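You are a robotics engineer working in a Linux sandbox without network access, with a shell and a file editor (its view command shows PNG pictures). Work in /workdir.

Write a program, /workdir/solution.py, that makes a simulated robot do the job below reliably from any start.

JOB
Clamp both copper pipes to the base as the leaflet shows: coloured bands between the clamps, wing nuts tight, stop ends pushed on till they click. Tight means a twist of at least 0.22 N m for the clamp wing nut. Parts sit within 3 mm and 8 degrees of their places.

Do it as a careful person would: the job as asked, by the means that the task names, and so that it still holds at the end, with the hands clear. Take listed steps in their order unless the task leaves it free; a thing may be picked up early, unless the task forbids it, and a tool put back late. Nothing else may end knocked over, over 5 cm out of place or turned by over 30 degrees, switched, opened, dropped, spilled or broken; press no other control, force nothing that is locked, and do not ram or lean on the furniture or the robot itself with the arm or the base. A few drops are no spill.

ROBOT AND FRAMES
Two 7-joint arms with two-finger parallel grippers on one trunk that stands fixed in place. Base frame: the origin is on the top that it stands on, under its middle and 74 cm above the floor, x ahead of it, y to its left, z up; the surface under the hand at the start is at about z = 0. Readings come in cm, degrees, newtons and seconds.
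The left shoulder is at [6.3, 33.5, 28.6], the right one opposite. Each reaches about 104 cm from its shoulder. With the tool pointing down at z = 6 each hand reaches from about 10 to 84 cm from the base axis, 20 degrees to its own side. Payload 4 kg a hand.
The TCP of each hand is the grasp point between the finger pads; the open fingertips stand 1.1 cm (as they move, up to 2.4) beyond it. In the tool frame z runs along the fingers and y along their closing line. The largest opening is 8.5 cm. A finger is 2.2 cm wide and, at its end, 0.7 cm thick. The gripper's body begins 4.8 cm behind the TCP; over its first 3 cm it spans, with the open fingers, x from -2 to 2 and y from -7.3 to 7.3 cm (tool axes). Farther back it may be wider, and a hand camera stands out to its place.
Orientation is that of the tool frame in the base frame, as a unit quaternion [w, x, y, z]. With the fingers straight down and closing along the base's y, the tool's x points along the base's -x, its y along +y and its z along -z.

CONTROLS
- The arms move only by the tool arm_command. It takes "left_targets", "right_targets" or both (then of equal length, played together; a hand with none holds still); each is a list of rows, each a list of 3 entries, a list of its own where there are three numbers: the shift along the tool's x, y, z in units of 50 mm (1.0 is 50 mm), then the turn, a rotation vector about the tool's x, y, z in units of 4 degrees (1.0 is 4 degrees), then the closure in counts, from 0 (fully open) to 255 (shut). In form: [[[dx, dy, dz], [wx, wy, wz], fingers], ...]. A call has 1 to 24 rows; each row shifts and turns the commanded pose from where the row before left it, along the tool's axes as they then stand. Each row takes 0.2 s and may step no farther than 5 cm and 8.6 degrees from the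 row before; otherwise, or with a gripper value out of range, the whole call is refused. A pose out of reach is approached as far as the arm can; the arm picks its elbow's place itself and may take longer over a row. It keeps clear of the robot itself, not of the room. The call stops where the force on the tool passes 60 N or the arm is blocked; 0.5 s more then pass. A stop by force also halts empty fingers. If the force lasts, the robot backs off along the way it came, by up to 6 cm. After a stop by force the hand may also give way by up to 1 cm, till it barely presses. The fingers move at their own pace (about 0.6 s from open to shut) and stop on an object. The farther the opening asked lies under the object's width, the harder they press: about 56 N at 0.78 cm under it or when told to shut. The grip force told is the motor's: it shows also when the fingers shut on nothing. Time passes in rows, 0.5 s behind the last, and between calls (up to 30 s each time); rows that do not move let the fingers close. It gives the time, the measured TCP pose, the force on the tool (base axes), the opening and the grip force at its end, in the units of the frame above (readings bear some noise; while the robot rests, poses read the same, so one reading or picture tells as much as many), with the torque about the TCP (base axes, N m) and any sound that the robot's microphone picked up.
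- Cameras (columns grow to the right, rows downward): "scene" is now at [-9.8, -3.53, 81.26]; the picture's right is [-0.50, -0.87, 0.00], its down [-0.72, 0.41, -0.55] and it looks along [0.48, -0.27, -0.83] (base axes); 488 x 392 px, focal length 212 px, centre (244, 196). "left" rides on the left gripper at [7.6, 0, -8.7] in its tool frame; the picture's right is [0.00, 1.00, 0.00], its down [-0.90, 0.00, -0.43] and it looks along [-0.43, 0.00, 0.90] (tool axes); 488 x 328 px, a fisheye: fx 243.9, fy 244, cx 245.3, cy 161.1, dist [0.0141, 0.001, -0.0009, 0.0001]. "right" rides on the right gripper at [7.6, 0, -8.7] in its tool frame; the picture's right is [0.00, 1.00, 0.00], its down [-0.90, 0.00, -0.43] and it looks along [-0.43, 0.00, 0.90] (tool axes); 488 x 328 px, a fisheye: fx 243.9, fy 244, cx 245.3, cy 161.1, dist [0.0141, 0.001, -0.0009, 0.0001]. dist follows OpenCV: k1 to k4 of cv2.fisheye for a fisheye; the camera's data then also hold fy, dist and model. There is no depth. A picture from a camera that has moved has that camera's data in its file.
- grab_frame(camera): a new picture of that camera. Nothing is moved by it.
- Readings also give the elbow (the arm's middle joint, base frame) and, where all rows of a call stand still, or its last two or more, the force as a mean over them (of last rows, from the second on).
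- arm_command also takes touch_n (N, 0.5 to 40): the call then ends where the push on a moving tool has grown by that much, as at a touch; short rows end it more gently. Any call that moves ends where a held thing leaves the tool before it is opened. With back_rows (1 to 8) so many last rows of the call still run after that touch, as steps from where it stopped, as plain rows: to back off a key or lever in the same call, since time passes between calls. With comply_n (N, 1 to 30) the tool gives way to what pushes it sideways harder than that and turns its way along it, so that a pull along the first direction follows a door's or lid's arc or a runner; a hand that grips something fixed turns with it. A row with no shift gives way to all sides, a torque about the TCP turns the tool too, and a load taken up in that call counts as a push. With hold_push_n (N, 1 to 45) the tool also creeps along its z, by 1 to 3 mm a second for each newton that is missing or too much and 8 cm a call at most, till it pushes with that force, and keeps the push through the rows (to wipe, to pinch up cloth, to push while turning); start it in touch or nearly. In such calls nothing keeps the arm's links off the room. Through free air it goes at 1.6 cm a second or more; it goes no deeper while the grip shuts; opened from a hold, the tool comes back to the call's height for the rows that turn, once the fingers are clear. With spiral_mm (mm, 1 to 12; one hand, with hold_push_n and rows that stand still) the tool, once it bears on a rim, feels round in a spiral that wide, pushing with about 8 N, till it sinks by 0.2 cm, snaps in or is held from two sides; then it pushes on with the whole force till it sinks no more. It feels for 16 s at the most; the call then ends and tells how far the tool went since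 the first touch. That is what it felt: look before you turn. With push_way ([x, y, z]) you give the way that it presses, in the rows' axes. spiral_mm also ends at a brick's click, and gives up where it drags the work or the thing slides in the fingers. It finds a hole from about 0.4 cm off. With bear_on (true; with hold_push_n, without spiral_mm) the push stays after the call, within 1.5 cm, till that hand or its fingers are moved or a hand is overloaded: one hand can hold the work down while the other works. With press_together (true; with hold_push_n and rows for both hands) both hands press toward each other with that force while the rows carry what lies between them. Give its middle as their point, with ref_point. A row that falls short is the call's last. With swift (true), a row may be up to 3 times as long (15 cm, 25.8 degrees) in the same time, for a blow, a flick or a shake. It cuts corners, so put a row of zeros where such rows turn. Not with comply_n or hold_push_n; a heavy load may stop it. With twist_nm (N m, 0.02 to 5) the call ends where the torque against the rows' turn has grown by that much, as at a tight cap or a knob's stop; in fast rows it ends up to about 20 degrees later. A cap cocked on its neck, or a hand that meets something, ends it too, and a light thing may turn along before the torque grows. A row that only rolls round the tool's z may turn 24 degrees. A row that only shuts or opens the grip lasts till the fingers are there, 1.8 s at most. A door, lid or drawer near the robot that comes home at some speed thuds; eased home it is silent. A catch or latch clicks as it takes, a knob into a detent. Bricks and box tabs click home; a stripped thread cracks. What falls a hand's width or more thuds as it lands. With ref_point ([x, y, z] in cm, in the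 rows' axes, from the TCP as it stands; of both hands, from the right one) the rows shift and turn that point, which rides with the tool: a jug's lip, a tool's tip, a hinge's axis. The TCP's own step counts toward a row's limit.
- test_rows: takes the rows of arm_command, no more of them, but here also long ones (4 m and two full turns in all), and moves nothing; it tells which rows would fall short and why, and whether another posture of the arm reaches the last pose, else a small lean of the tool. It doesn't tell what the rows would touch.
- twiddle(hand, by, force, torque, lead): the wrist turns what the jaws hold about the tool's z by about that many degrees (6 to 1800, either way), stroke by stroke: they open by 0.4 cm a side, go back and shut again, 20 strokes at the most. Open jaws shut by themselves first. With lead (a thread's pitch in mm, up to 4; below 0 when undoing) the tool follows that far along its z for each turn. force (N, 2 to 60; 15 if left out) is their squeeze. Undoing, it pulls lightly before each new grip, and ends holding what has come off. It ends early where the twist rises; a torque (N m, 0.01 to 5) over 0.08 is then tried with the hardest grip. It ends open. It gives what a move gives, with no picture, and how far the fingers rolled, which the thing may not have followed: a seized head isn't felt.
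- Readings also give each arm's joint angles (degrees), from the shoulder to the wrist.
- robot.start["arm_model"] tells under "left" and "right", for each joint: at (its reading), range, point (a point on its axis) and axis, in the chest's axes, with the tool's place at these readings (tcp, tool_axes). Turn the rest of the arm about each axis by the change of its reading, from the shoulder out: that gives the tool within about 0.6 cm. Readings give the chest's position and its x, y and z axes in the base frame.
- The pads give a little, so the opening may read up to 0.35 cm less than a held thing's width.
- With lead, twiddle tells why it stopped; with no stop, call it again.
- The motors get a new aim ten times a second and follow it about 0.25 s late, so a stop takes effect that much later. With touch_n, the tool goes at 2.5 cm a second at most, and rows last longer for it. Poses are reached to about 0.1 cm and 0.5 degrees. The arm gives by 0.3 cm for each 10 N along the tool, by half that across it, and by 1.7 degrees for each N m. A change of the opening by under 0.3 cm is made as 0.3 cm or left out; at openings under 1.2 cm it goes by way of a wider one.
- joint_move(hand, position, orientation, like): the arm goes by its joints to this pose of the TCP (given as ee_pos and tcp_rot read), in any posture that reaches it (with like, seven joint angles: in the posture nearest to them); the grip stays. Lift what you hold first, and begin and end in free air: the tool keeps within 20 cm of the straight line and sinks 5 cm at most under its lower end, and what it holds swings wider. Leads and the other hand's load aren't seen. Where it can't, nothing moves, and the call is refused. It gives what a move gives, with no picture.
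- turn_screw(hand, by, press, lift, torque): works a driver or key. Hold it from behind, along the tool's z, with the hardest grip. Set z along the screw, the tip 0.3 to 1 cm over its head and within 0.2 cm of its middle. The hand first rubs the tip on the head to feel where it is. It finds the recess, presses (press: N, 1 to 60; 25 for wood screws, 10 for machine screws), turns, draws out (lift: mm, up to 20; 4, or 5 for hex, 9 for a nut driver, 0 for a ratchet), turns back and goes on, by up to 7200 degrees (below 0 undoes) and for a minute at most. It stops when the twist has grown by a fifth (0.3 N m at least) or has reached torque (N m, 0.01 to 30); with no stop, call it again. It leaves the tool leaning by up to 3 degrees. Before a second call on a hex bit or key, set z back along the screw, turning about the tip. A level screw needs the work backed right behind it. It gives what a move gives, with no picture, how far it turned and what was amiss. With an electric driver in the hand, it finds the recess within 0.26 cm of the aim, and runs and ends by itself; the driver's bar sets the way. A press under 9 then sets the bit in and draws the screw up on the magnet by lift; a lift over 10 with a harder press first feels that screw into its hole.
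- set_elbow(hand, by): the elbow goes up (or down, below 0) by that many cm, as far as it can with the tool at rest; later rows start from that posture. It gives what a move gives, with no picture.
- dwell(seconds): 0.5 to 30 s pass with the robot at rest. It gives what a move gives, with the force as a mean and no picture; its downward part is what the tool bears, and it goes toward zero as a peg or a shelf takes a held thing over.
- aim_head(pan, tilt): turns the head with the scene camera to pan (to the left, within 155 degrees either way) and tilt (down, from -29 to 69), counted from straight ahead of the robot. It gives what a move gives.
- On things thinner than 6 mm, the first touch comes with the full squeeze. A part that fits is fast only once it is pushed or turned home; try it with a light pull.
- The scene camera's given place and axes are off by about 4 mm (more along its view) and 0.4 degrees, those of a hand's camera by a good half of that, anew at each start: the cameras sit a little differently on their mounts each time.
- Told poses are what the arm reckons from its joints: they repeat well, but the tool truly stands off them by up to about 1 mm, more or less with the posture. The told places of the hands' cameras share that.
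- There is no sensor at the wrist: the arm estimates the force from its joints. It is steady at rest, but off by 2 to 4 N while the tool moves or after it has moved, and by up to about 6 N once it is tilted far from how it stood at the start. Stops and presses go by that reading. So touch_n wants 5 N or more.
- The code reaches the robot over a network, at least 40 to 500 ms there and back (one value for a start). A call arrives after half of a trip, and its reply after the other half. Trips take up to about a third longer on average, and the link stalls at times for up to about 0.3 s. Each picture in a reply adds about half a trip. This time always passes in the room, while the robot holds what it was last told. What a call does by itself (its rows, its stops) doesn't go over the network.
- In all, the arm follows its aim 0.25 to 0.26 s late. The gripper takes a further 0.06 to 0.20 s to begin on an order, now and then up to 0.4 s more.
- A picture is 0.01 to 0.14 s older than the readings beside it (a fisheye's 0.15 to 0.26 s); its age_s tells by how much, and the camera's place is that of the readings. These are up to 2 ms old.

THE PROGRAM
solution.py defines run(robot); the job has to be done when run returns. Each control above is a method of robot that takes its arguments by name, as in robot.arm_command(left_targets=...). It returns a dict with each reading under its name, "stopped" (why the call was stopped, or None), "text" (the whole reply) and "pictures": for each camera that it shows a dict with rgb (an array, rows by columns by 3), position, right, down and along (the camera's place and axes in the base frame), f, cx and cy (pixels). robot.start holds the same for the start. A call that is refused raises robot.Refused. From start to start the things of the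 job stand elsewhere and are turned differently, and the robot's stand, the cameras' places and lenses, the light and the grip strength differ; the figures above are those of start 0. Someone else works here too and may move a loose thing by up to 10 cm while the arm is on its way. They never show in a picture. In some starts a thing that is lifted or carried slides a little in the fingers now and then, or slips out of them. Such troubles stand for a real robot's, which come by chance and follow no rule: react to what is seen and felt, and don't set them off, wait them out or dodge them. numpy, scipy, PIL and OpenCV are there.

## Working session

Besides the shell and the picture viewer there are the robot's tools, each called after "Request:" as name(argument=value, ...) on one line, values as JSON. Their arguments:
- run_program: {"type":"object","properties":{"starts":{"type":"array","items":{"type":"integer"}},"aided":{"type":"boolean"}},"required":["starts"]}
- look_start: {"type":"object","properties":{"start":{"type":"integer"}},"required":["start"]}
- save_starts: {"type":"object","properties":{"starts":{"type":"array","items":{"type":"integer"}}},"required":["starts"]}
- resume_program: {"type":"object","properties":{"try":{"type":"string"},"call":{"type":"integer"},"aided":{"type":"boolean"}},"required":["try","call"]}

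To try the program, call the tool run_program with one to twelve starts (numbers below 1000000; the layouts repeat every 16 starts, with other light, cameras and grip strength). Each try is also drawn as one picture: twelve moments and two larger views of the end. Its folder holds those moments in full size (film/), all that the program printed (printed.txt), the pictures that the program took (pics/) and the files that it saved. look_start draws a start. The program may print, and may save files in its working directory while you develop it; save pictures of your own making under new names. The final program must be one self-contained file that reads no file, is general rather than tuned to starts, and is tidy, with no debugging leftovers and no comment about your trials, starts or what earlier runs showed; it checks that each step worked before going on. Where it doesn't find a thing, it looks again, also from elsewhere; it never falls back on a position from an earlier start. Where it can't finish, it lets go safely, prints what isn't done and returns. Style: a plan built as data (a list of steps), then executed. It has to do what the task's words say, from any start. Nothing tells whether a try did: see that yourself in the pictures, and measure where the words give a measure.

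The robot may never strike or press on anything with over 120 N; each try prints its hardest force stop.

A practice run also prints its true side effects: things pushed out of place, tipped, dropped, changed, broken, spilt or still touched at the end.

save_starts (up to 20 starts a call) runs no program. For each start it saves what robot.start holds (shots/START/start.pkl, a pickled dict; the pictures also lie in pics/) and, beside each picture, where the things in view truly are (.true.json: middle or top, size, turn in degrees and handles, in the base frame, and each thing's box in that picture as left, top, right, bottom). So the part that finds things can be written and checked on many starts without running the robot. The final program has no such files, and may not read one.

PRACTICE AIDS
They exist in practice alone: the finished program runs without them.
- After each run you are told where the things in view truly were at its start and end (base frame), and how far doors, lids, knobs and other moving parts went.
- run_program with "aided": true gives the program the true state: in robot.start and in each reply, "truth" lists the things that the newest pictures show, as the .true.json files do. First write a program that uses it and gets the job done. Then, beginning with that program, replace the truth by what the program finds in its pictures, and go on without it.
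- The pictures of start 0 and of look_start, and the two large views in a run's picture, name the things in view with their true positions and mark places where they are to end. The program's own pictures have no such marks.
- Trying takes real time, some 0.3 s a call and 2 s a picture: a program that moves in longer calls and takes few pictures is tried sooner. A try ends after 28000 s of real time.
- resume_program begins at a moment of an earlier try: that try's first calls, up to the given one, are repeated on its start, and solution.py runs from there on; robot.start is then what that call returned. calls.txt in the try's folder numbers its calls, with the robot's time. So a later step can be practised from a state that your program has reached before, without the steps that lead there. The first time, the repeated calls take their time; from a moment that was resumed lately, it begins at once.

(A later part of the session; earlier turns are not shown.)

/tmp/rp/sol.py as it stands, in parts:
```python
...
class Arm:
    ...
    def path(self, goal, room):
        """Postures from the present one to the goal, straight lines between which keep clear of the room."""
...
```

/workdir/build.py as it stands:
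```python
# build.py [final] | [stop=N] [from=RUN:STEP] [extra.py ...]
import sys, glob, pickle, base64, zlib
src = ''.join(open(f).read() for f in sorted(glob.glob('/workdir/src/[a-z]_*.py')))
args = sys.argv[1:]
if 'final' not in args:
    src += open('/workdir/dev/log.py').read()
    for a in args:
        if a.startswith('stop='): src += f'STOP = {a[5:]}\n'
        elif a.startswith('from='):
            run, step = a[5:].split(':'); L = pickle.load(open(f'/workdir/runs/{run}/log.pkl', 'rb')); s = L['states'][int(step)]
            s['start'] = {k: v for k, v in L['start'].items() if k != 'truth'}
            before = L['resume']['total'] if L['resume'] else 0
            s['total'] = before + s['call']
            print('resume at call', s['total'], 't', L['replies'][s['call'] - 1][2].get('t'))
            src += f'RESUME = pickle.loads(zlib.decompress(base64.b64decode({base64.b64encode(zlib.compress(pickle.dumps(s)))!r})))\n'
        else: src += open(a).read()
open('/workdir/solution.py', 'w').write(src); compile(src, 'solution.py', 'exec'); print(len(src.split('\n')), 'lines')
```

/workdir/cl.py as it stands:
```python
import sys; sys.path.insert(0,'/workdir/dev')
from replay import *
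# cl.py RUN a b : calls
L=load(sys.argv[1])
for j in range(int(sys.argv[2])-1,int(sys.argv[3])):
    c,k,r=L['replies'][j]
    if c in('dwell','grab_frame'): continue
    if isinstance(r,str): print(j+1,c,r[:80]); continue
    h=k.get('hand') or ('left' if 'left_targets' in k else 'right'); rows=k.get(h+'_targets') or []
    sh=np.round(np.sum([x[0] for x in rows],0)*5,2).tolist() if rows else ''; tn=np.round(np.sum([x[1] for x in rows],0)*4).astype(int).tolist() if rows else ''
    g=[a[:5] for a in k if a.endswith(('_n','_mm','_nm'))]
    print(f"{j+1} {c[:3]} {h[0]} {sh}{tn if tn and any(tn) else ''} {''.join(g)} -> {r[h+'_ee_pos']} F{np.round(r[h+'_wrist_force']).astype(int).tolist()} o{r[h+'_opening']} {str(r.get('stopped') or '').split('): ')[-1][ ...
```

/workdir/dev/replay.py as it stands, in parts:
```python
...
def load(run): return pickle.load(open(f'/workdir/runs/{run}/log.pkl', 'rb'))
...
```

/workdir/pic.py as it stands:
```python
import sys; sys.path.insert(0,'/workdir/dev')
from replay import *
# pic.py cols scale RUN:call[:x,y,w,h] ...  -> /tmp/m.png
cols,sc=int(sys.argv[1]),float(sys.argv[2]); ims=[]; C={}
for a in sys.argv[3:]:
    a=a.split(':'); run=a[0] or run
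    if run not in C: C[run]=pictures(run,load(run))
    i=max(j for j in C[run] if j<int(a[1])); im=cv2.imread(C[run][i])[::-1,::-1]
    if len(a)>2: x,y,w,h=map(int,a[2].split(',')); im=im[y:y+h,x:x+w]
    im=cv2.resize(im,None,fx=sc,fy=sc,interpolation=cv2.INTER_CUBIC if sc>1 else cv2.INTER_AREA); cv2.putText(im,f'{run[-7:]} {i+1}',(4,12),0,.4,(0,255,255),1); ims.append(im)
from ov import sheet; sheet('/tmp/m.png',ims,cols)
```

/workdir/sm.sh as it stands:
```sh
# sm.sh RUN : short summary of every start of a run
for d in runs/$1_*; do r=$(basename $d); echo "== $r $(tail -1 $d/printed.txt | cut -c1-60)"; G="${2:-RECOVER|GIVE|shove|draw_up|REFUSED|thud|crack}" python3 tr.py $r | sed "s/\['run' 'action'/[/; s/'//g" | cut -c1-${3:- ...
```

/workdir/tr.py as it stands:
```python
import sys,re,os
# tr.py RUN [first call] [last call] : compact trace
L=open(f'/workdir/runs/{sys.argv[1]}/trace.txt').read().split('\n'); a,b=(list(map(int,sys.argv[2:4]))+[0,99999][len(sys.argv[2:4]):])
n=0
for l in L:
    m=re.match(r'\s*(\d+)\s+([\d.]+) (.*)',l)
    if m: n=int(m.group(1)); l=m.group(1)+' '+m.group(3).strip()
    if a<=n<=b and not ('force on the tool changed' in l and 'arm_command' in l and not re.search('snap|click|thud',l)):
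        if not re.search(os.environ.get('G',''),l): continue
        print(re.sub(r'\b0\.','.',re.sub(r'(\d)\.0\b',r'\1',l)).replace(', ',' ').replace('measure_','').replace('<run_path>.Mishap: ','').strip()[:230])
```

Request:
run_program(starts=[104,106,107,108,112,113,114,115])

```text
start 104: the program ran to its end; ended at 2078 s after 1146 calls; force stops 0; side effects: cl blue end on the floor; picture: runs/033_start104/film.png
truly, at the start (base frame, cm): 
truly, at the end (base frame, cm): clamp cover plate middle [33.0, -12.4, 4.2], turned -90.0 degrees; clamp cover plate middle [32.9, -24.4, 4.2], turned 90.0 degrees; red banded pipe middle [31.1, -16.4, 2.6], turned -3.0 degrees; blue banded pipe middle [34.7, -20.8, 2.6], turned 127.0 degrees; pipe stop end middle [31.2, -2.8, 2.6], turned 88.0 degrees; grey parts bin middle [64.0, -66.0, 3.0], turned -90.0 degrees; scrap tray middle [30.0, 86.0, 1.5], turned -90.0 degrees; blue pipe holder middle [45.5, -37.0, 0.8], turned -90.0 degrees
put a lower shell on stud 1: the fingers did not close on the clamp shell as they should
push a stop end onto the red pipe: the fingers do not meet the pipe's end where they should
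push a stop end onto the red pipe: the arm falls short of its aim
push a stop end onto the red pipe: no stop end is to be found
see the stop end home on the red pipe: the fingers do not meet the pipe's end where they should
push a stop end onto the blue pipe: no stop end is to be found
push a stop end onto the blue pipe: no stop end is to be found
dev: gave up

start 106: the program ran to its end; ended at 769 s after 436 calls; force stops 0; side effects: none; picture: runs/033_start106/film.png
truly, at the start (base frame, cm): 
truly, at the end (base frame, cm): clamp shell middle [32.7, -14.0, 1.7], turned 90.0 degrees; clamp shell middle [32.7, -14.0, 3.5], turned -90.0 degrees; clamp cover plate middle [32.8, -14.0, 4.3], turned 90.0 degrees; clamp shell middle [32.8, -2.1, 1.7], turned -90.0 degrees; clamp shell middle [32.8, -2.1, 3.5], turned 89.0 degrees; clamp cover plate middle [49.2, 0.9, 0.5], turned -119.0 degrees; red banded pipe middle [31.0, -6.0, 2.6], turned 180.0 degrees; blue banded pipe middle [34.6, -10.3, 2.6], turned 114.0 degrees; clamp wing nut middle [33.7, 33.2, 0.6], turned -122.0 degrees; pipe stop end middle [18.4, 1.6, 1.5], turned 84.0 degrees; pipe stop end middle [41.9, 29.0, 1.5], turned -180.0 degrees; red pipe holder middle [49.7, 11.6, 0.8], turned -90.0 degrees; clamp base middle [32.8, -8.0, 2.8], turned -90.0 degrees; pipe run leaflet middle [65.0, -19.5, 13.3], turned -97.0 degrees; blue pipe holder middle [44.8, -28.7, 0.8], turned -91.0 degrees; black parts bin middle [64.0, 40.0, 3.0], turned -90.0 degrees
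put a cover plate on stud 2: the fingers did not close on the cover plate as they should
put a cover plate on stud 2: the cover plate is not where it was
put a cover plate on stud 2: the cover plate is not where it was
put a cover plate on stud 2: the cover plate is not where it was
put a cover plate on stud 2: the cover plate is not where it was
put a cover plate on stud 2: the cover plate is not where it was
Not done: put a cover plate on stud 2; start a wing nut on stud 1; tighten the wing nut on stud 1; start a wing nut on stud 2; tighten the wing nut on stud 2; clear the way for the stop ends; push a stop end onto the red pipe; see the stop end home on the red pipe; push a stop end onto the blue pipe; see the stop end home on the blue pipe; take the hands away

start 107: the program ran to its end; ended at 1452 s after 753 calls; force stops 0; side effects: none; picture: runs/033_start107/film.png
truly, at the start (base frame, cm): 
truly, at the end (base frame, cm): clamp shell middle [33.1, 15.6, 1.7], turned -90.0 degrees; clamp shell middle [33.1, 27.6, 3.5], turned 90.0 degrees; clamp cover plate middle [33.1, 15.7, 4.2], turned -91.0 degrees; clamp shell middle [33.1, 27.7, 1.7], turned 90.0 degrees; clamp shell middle [33.1, 15.7, 3.5], turned 90.0 degrees; clamp cover plate middle [33.1, 27.8, 4.2], turned -90.0 degrees; red banded pipe middle [31.3, 23.7, 2.6], turned -80.0 degrees; blue banded pipe middle [34.9, 19.4, 2.6], turned 22.0 degrees; clamp wing nut middle [33.0, 15.6, 5.8], turned -121.0 degrees; clamp wing nut middle [33.1, 27.6, 5.8], turned -151.0 degrees; pipe stop end middle [34.8, 5.9, 2.6], turned -6.0 degrees; pipe stop end middle [31.3, 37.3, 2.6], turned -92.0 degrees
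Done.

start 108: the program ran to its end; ended at 1613 s after 797 calls; force stops 0; side effects: none; picture: runs/033_start108/film.png
truly, at the start (base frame, cm): 
truly, at the end (base frame, cm): clamp shell middle [27.9, 11.5, 1.7], turned 89.0 degrees; clamp shell middle [27.9, 11.5, 3.5], turned 89.0 degrees; clamp cover plate middle [27.6, -0.5, 4.2], turned -91.0 degrees; clamp shell middle [27.7, -0.5, 1.7], turned -91.0 degrees; clamp shell middle [27.7, -0.6, 3.5], turned 89.0 degrees; clamp cover plate middle [27.9, 11.6, 4.2], turned 89.0 degrees; red banded pipe middle [26.0, 7.6, 2.6], turned -3.0 degrees; blue banded pipe middle [29.5, 3.1, 2.6], turned 4.0 degrees; clamp wing nut middle [27.7, -0.5, 5.8], turned 100.0 degrees; clamp wing nut middle [27.9, 11.5, 5.8], turned 171.0 degrees; pipe stop end middle [29.2, -10.5, 2.6], turned -76.0 degrees; pipe stop end middle [26.3, 21.2, 2.6], turned -140.0 degrees; black parts bin middle [59.0, 55.0, 3.0], turned -90.0 degrees
Done.

start 112: the program ran to its end; ended at 1398 s after 734 calls; force stops 0; side effects: none; picture: runs/033_start112/film.png
truly, at the start (base frame, cm): clamp shell middle [12.1, -13.3, 0.9], turned 170.0 degrees; clamp shell middle [21.2, 11.6, 0.9], turned -66.0 degrees; clamp cover plate middle [28.6, 2.2, 0.5], turned -2.0 degrees; clamp shell middle [33.4, -55.0, 0.9], turned -123.0 degrees; clamp shell middle [15.3, -42.8, 0.9], turned -63.0 degrees; clamp cover plate middle [20.8, -18.2, 0.5], turned 31.0 degrees; red banded pipe middle [45.6, -2.4, 1.9], turned -96.0 degrees; blue banded pipe middle [47.8, -38.0, 1.9], turned -110.0 degrees; clamp wing nut middle [34.5, 6.7, 0.6], turned -150.0 degrees; clamp wing nut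 middle [32.3, -43.1, 0.6], turned 5.0 degrees; pipe stop end middle [14.6, -5.9, 1.5], turned 73.0 degrees; pipe stop end middle [17.3, -29.1, 1.5], turned 124.0 degrees; red pipe holder middle [45.6, -2.1, 0.8], turned -96.0 degrees; clamp base middle [33.0, -18.0, 2.8], turned -90.0 degrees; blue pipe holder middle [47.7, -38.3, 0.8], turned -110.0 degrees; grey parts bin middle [64.0, -66.0, 3.0], turned -90.0 degrees
truly, at the end (base frame, cm): clamp shell middle [32.8, -10.7, 1.7], turned 90.0 degrees; clamp shell middle [32.8, -22.6, 3.5], turned -90.0 degrees; clamp cover plate middle [32.8, -10.7, 4.2], turned 90.0 degrees; clamp shell middle [32.8, -22.7, 1.7], turned -90.0 degrees; clamp shell middle [32.8, -10.6, 3.5], turned 90.0 degrees; clamp cover plate middle [32.8, -22.6, 4.2], turned 90.0 degrees; red banded pipe middle [31.0, -14.6, 2.6], turned -14.0 degrees; blue banded pipe middle [34.6, -18.7, 2.6], turned 147.0 degrees; clamp wing nut middle [32.9, -10.7, 5.8], turned -162.0 degrees; clamp wing nut middle [32.9, -22.7, 5.8], turned -83.0 degrees; pipe stop end middle [31.0, -1.1, 2.6], turned 179.0 degrees; pipe stop end middle [34.6, -32.3, 2.6], turned 66.0 degrees; blue pipe holder middle [47.6, -38.3, 0.8], turned -111.0 degrees
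Done.

start 113: the program ran to its end; ended at 1497 s after 725 calls; force stops 0; side effects: none; picture: runs/033_start113/film.png
truly, at the start (base frame, cm): clamp shell middle [21.7, 44.3, 0.9], turned 112.0 degrees; clamp shell middle [14.7, 54.8, 0.9], turned -65.0 degrees; clamp cover plate middle [20.1, 18.8, 0.5], turned -159.0 degrees; clamp shell middle [29.5, 5.3, 0.9], turned 7.0 degrees; clamp shell middle [14.1, -10.2, 0.9], turned -67.0 degrees; clamp cover plate middle [55.4, 14.7, 0.5], turned 166.0 degrees; red banded pipe middle [46.3, 41.9, 1.9], turned -105.0 degrees; blue banded pipe middle [44.9, 2.6, 1.9], turned -87.0 degrees; clamp wing nut middle [33.3, 55.6, 0.6], turned 112.0 degrees; clamp wing nut middle [39.9, -18.6, 0.6], turned 36.0 degrees; pipe stop end middle [34.4, 40.7, 1.5], turned 116.0 degrees; pipe stop end middle [11.4, 15.7, 1.5], turned 116.0 degrees; red pipe holder middle [46.4, 42.2, 0.8], turned -105.0 degrees; blue pipe holder middle [44.9, 2.3, 0.8], turned -87.0 degrees; clamp base middle [33.0, 22.0, 2.8], turned -90.0 degrees; pipe run leaflet middle [70.0, 11.6, 13.3], turned -89.0 degrees
truly, at the end (base frame, cm): clamp shell middle [33.0, 27.1, 1.7], turned -91.0 degrees; clamp shell middle [33.0, 27.1, 3.5], turned 89.0 degrees; clamp cover plate middle [33.1, 27.2, 4.2], turned 88.0 degrees; clamp shell middle [32.8, 15.1, 1.7], turned 89.0 degrees; clamp shell middle [32.8, 15.2, 3.5], turned 89.0 degrees; clamp cover plate middle [32.8, 15.1, 4.2], turned -92.0 degrees; red banded pipe middle [31.2, 23.4, 2.6], turned 28.0 degrees; blue banded pipe middle [34.7, 19.0, 2.6], turned -4.0 degrees; clamp wing nut middle [33.1, 27.1, 5.8], turned -170.0 degrees; clamp wing nut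 middle [32.8, 15.2, 5.8], turned -76.0 degrees; pipe stop end middle [34.3, 5.5, 2.6], turned 144.0 degrees; pipe stop end middle [31.5, 36.9, 2.6], turned 77.0 degrees; red pipe holder middle [46.4, 42.2, 0.8], turned -105.0 degrees
lay the blue pipe in the shells: stopped in row 4 (left hand): the held thing left the tool; the commanded pose is now the measured one
Done.

start 114: the program ran to its end; ended at 1439 s after 742 calls; force stops 0; side effects: none; picture: runs/033_start114/film.png
truly, at the start (base frame, cm): 
truly, at the end (base frame, cm): clamp shell middle [27.7, 1.1, 1.7], turned -89.0 degrees; clamp shell middle [27.7, 1.1, 3.5], turned -89.0 degrees; clamp cover plate middle [27.5, 13.1, 4.2], turned 91.0 degrees; clamp shell middle [27.6, 13.0, 1.7], turned 91.0 degrees; clamp shell middle [27.6, 13.0, 3.5], turned 91.0 degrees; clamp cover plate middle [27.7, 1.1, 4.2], turned -89.0 degrees; red banded pipe middle [25.8, 9.0, 2.6], turned 51.0 degrees; blue banded pipe middle [29.4, 4.8, 2.6], turned -85.0 degrees; clamp wing nut middle [27.6, 13.0, 5.8], turned -172.0 degrees; clamp wing nut middle [27.7, 1.0, 5.8], turned -158.0 degrees; pipe stop end middle [25.7, 22.6, 2.6], turned -161.0 degrees; pipe stop end middle [29.6, -8.7, 2.6], turned 175.0 degrees; black parts bin middle [59.0, 55.0, 3.0], turned -90.0 degrees
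Done.

start 115: the program ran to its end; ended at 812 s after 403 calls; force stops 0; side effects: none; picture: runs/033_start115/film.png
truly, at the start (base frame, cm): clamp shell middle [10.9, 14.7, 0.9], turned 4.0 degrees; clamp shell middle [22.1, 37.1, 0.9], turned -109.0 degrees; clamp cover plate middle [29.3, 56.5, 0.5], turned 93.0 degrees; clamp shell middle [24.9, -2.5, 0.9], turned -37.0 degrees; clamp shell middle [23.3, -15.6, 0.9], turned -51.0 degrees; clamp cover plate middle [4.6, -14.4, 0.5], turned 159.0 degrees; red banded pipe middle [40.4, 34.4, 1.9], turned -101.0 degrees; blue banded pipe middle [42.4, 0.3, 1.9], turned -81.0 degrees; clamp wing nut middle [33.3, 44.9, 0.6], turned 77.0 degrees; clamp wing nut middle [31.9, -0.3, 0.6], turned -114.0 degrees; pipe stop end middle [13.1, 25.9, 1.5], turned 112.0 degrees; pipe stop end middle [17.5, 0.6, 1.5], turned 94.0 degrees; blue pipe holder middle [42.5, 0.0, 0.8], turned -81.0 degrees; clamp base middle [28.0, 17.0, 2.8], turned -90.0 degrees; red pipe holder middle [40.5, 34.7, 0.8], turned -101.0 degrees; pipe run leaflet middle [61.3, 19.3, 13.3], turned -97.0 degrees
truly, at the end (base frame, cm): clamp shell middle [28.0, 22.7, 1.7], turned 90.0 degrees; clamp shell middle [28.0, 22.7, 3.5], turned 90.0 degrees; clamp cover plate middle [27.9, 22.7, 4.3], turned -90.0 degrees; clamp shell middle [28.0, 10.8, 1.7], turned -90.0 degrees; clamp shell middle [28.0, 10.8, 3.5], turned 90.0 degrees; clamp cover plate middle [28.0, 10.8, 4.3], turned -90.0 degrees; red banded pipe middle [26.2, 19.1, 2.6], turned 36.0 degrees; blue banded pipe middle [29.8, 14.4, 2.6], turned 33.0 degrees; clamp wing nut middle [33.3, 44.9, 0.6], turned 77.0 degrees; pipe stop end middle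 [13.1, 25.9, 1.5], turned 112.0 degrees; pipe stop end middle [17.5, 0.6, 1.5], turned 94.0 degrees; red pipe holder middle [40.4, 34.7, 0.8], turned -101.0 degrees; black parts bin middle [59.0, 65.0, 3.0], turned -90.0 degrees; pipe run leaflet middle [61.3, 19.3, 13.3], turned -97.0 degrees; clamp base middle [28.0, 16.8, 2.8], turned -90.0 degrees
start a wing nut on stud 1: the wing nut is not where it was
start a wing nut on stud 1: the wing nut is not where it was
start a wing nut on stud 1: the wing nut is not where it was
start a wing nut on stud 1: the wing nut is not where it was
start a wing nut on stud 1: the wing nut is not where it was
start a wing nut on stud 1: the wing nut is not where it was
Not done: start a wing nut on stud 1; tighten the wing nut on stud 1; start a wing nut on stud 2; tighten the wing nut on stud 2; clear the way for the stop ends; push a stop end onto the red pipe; see the stop end home on the red pipe; push a stop end onto the blue pipe; see the stop end home on the blue pipe; take the hands away
```

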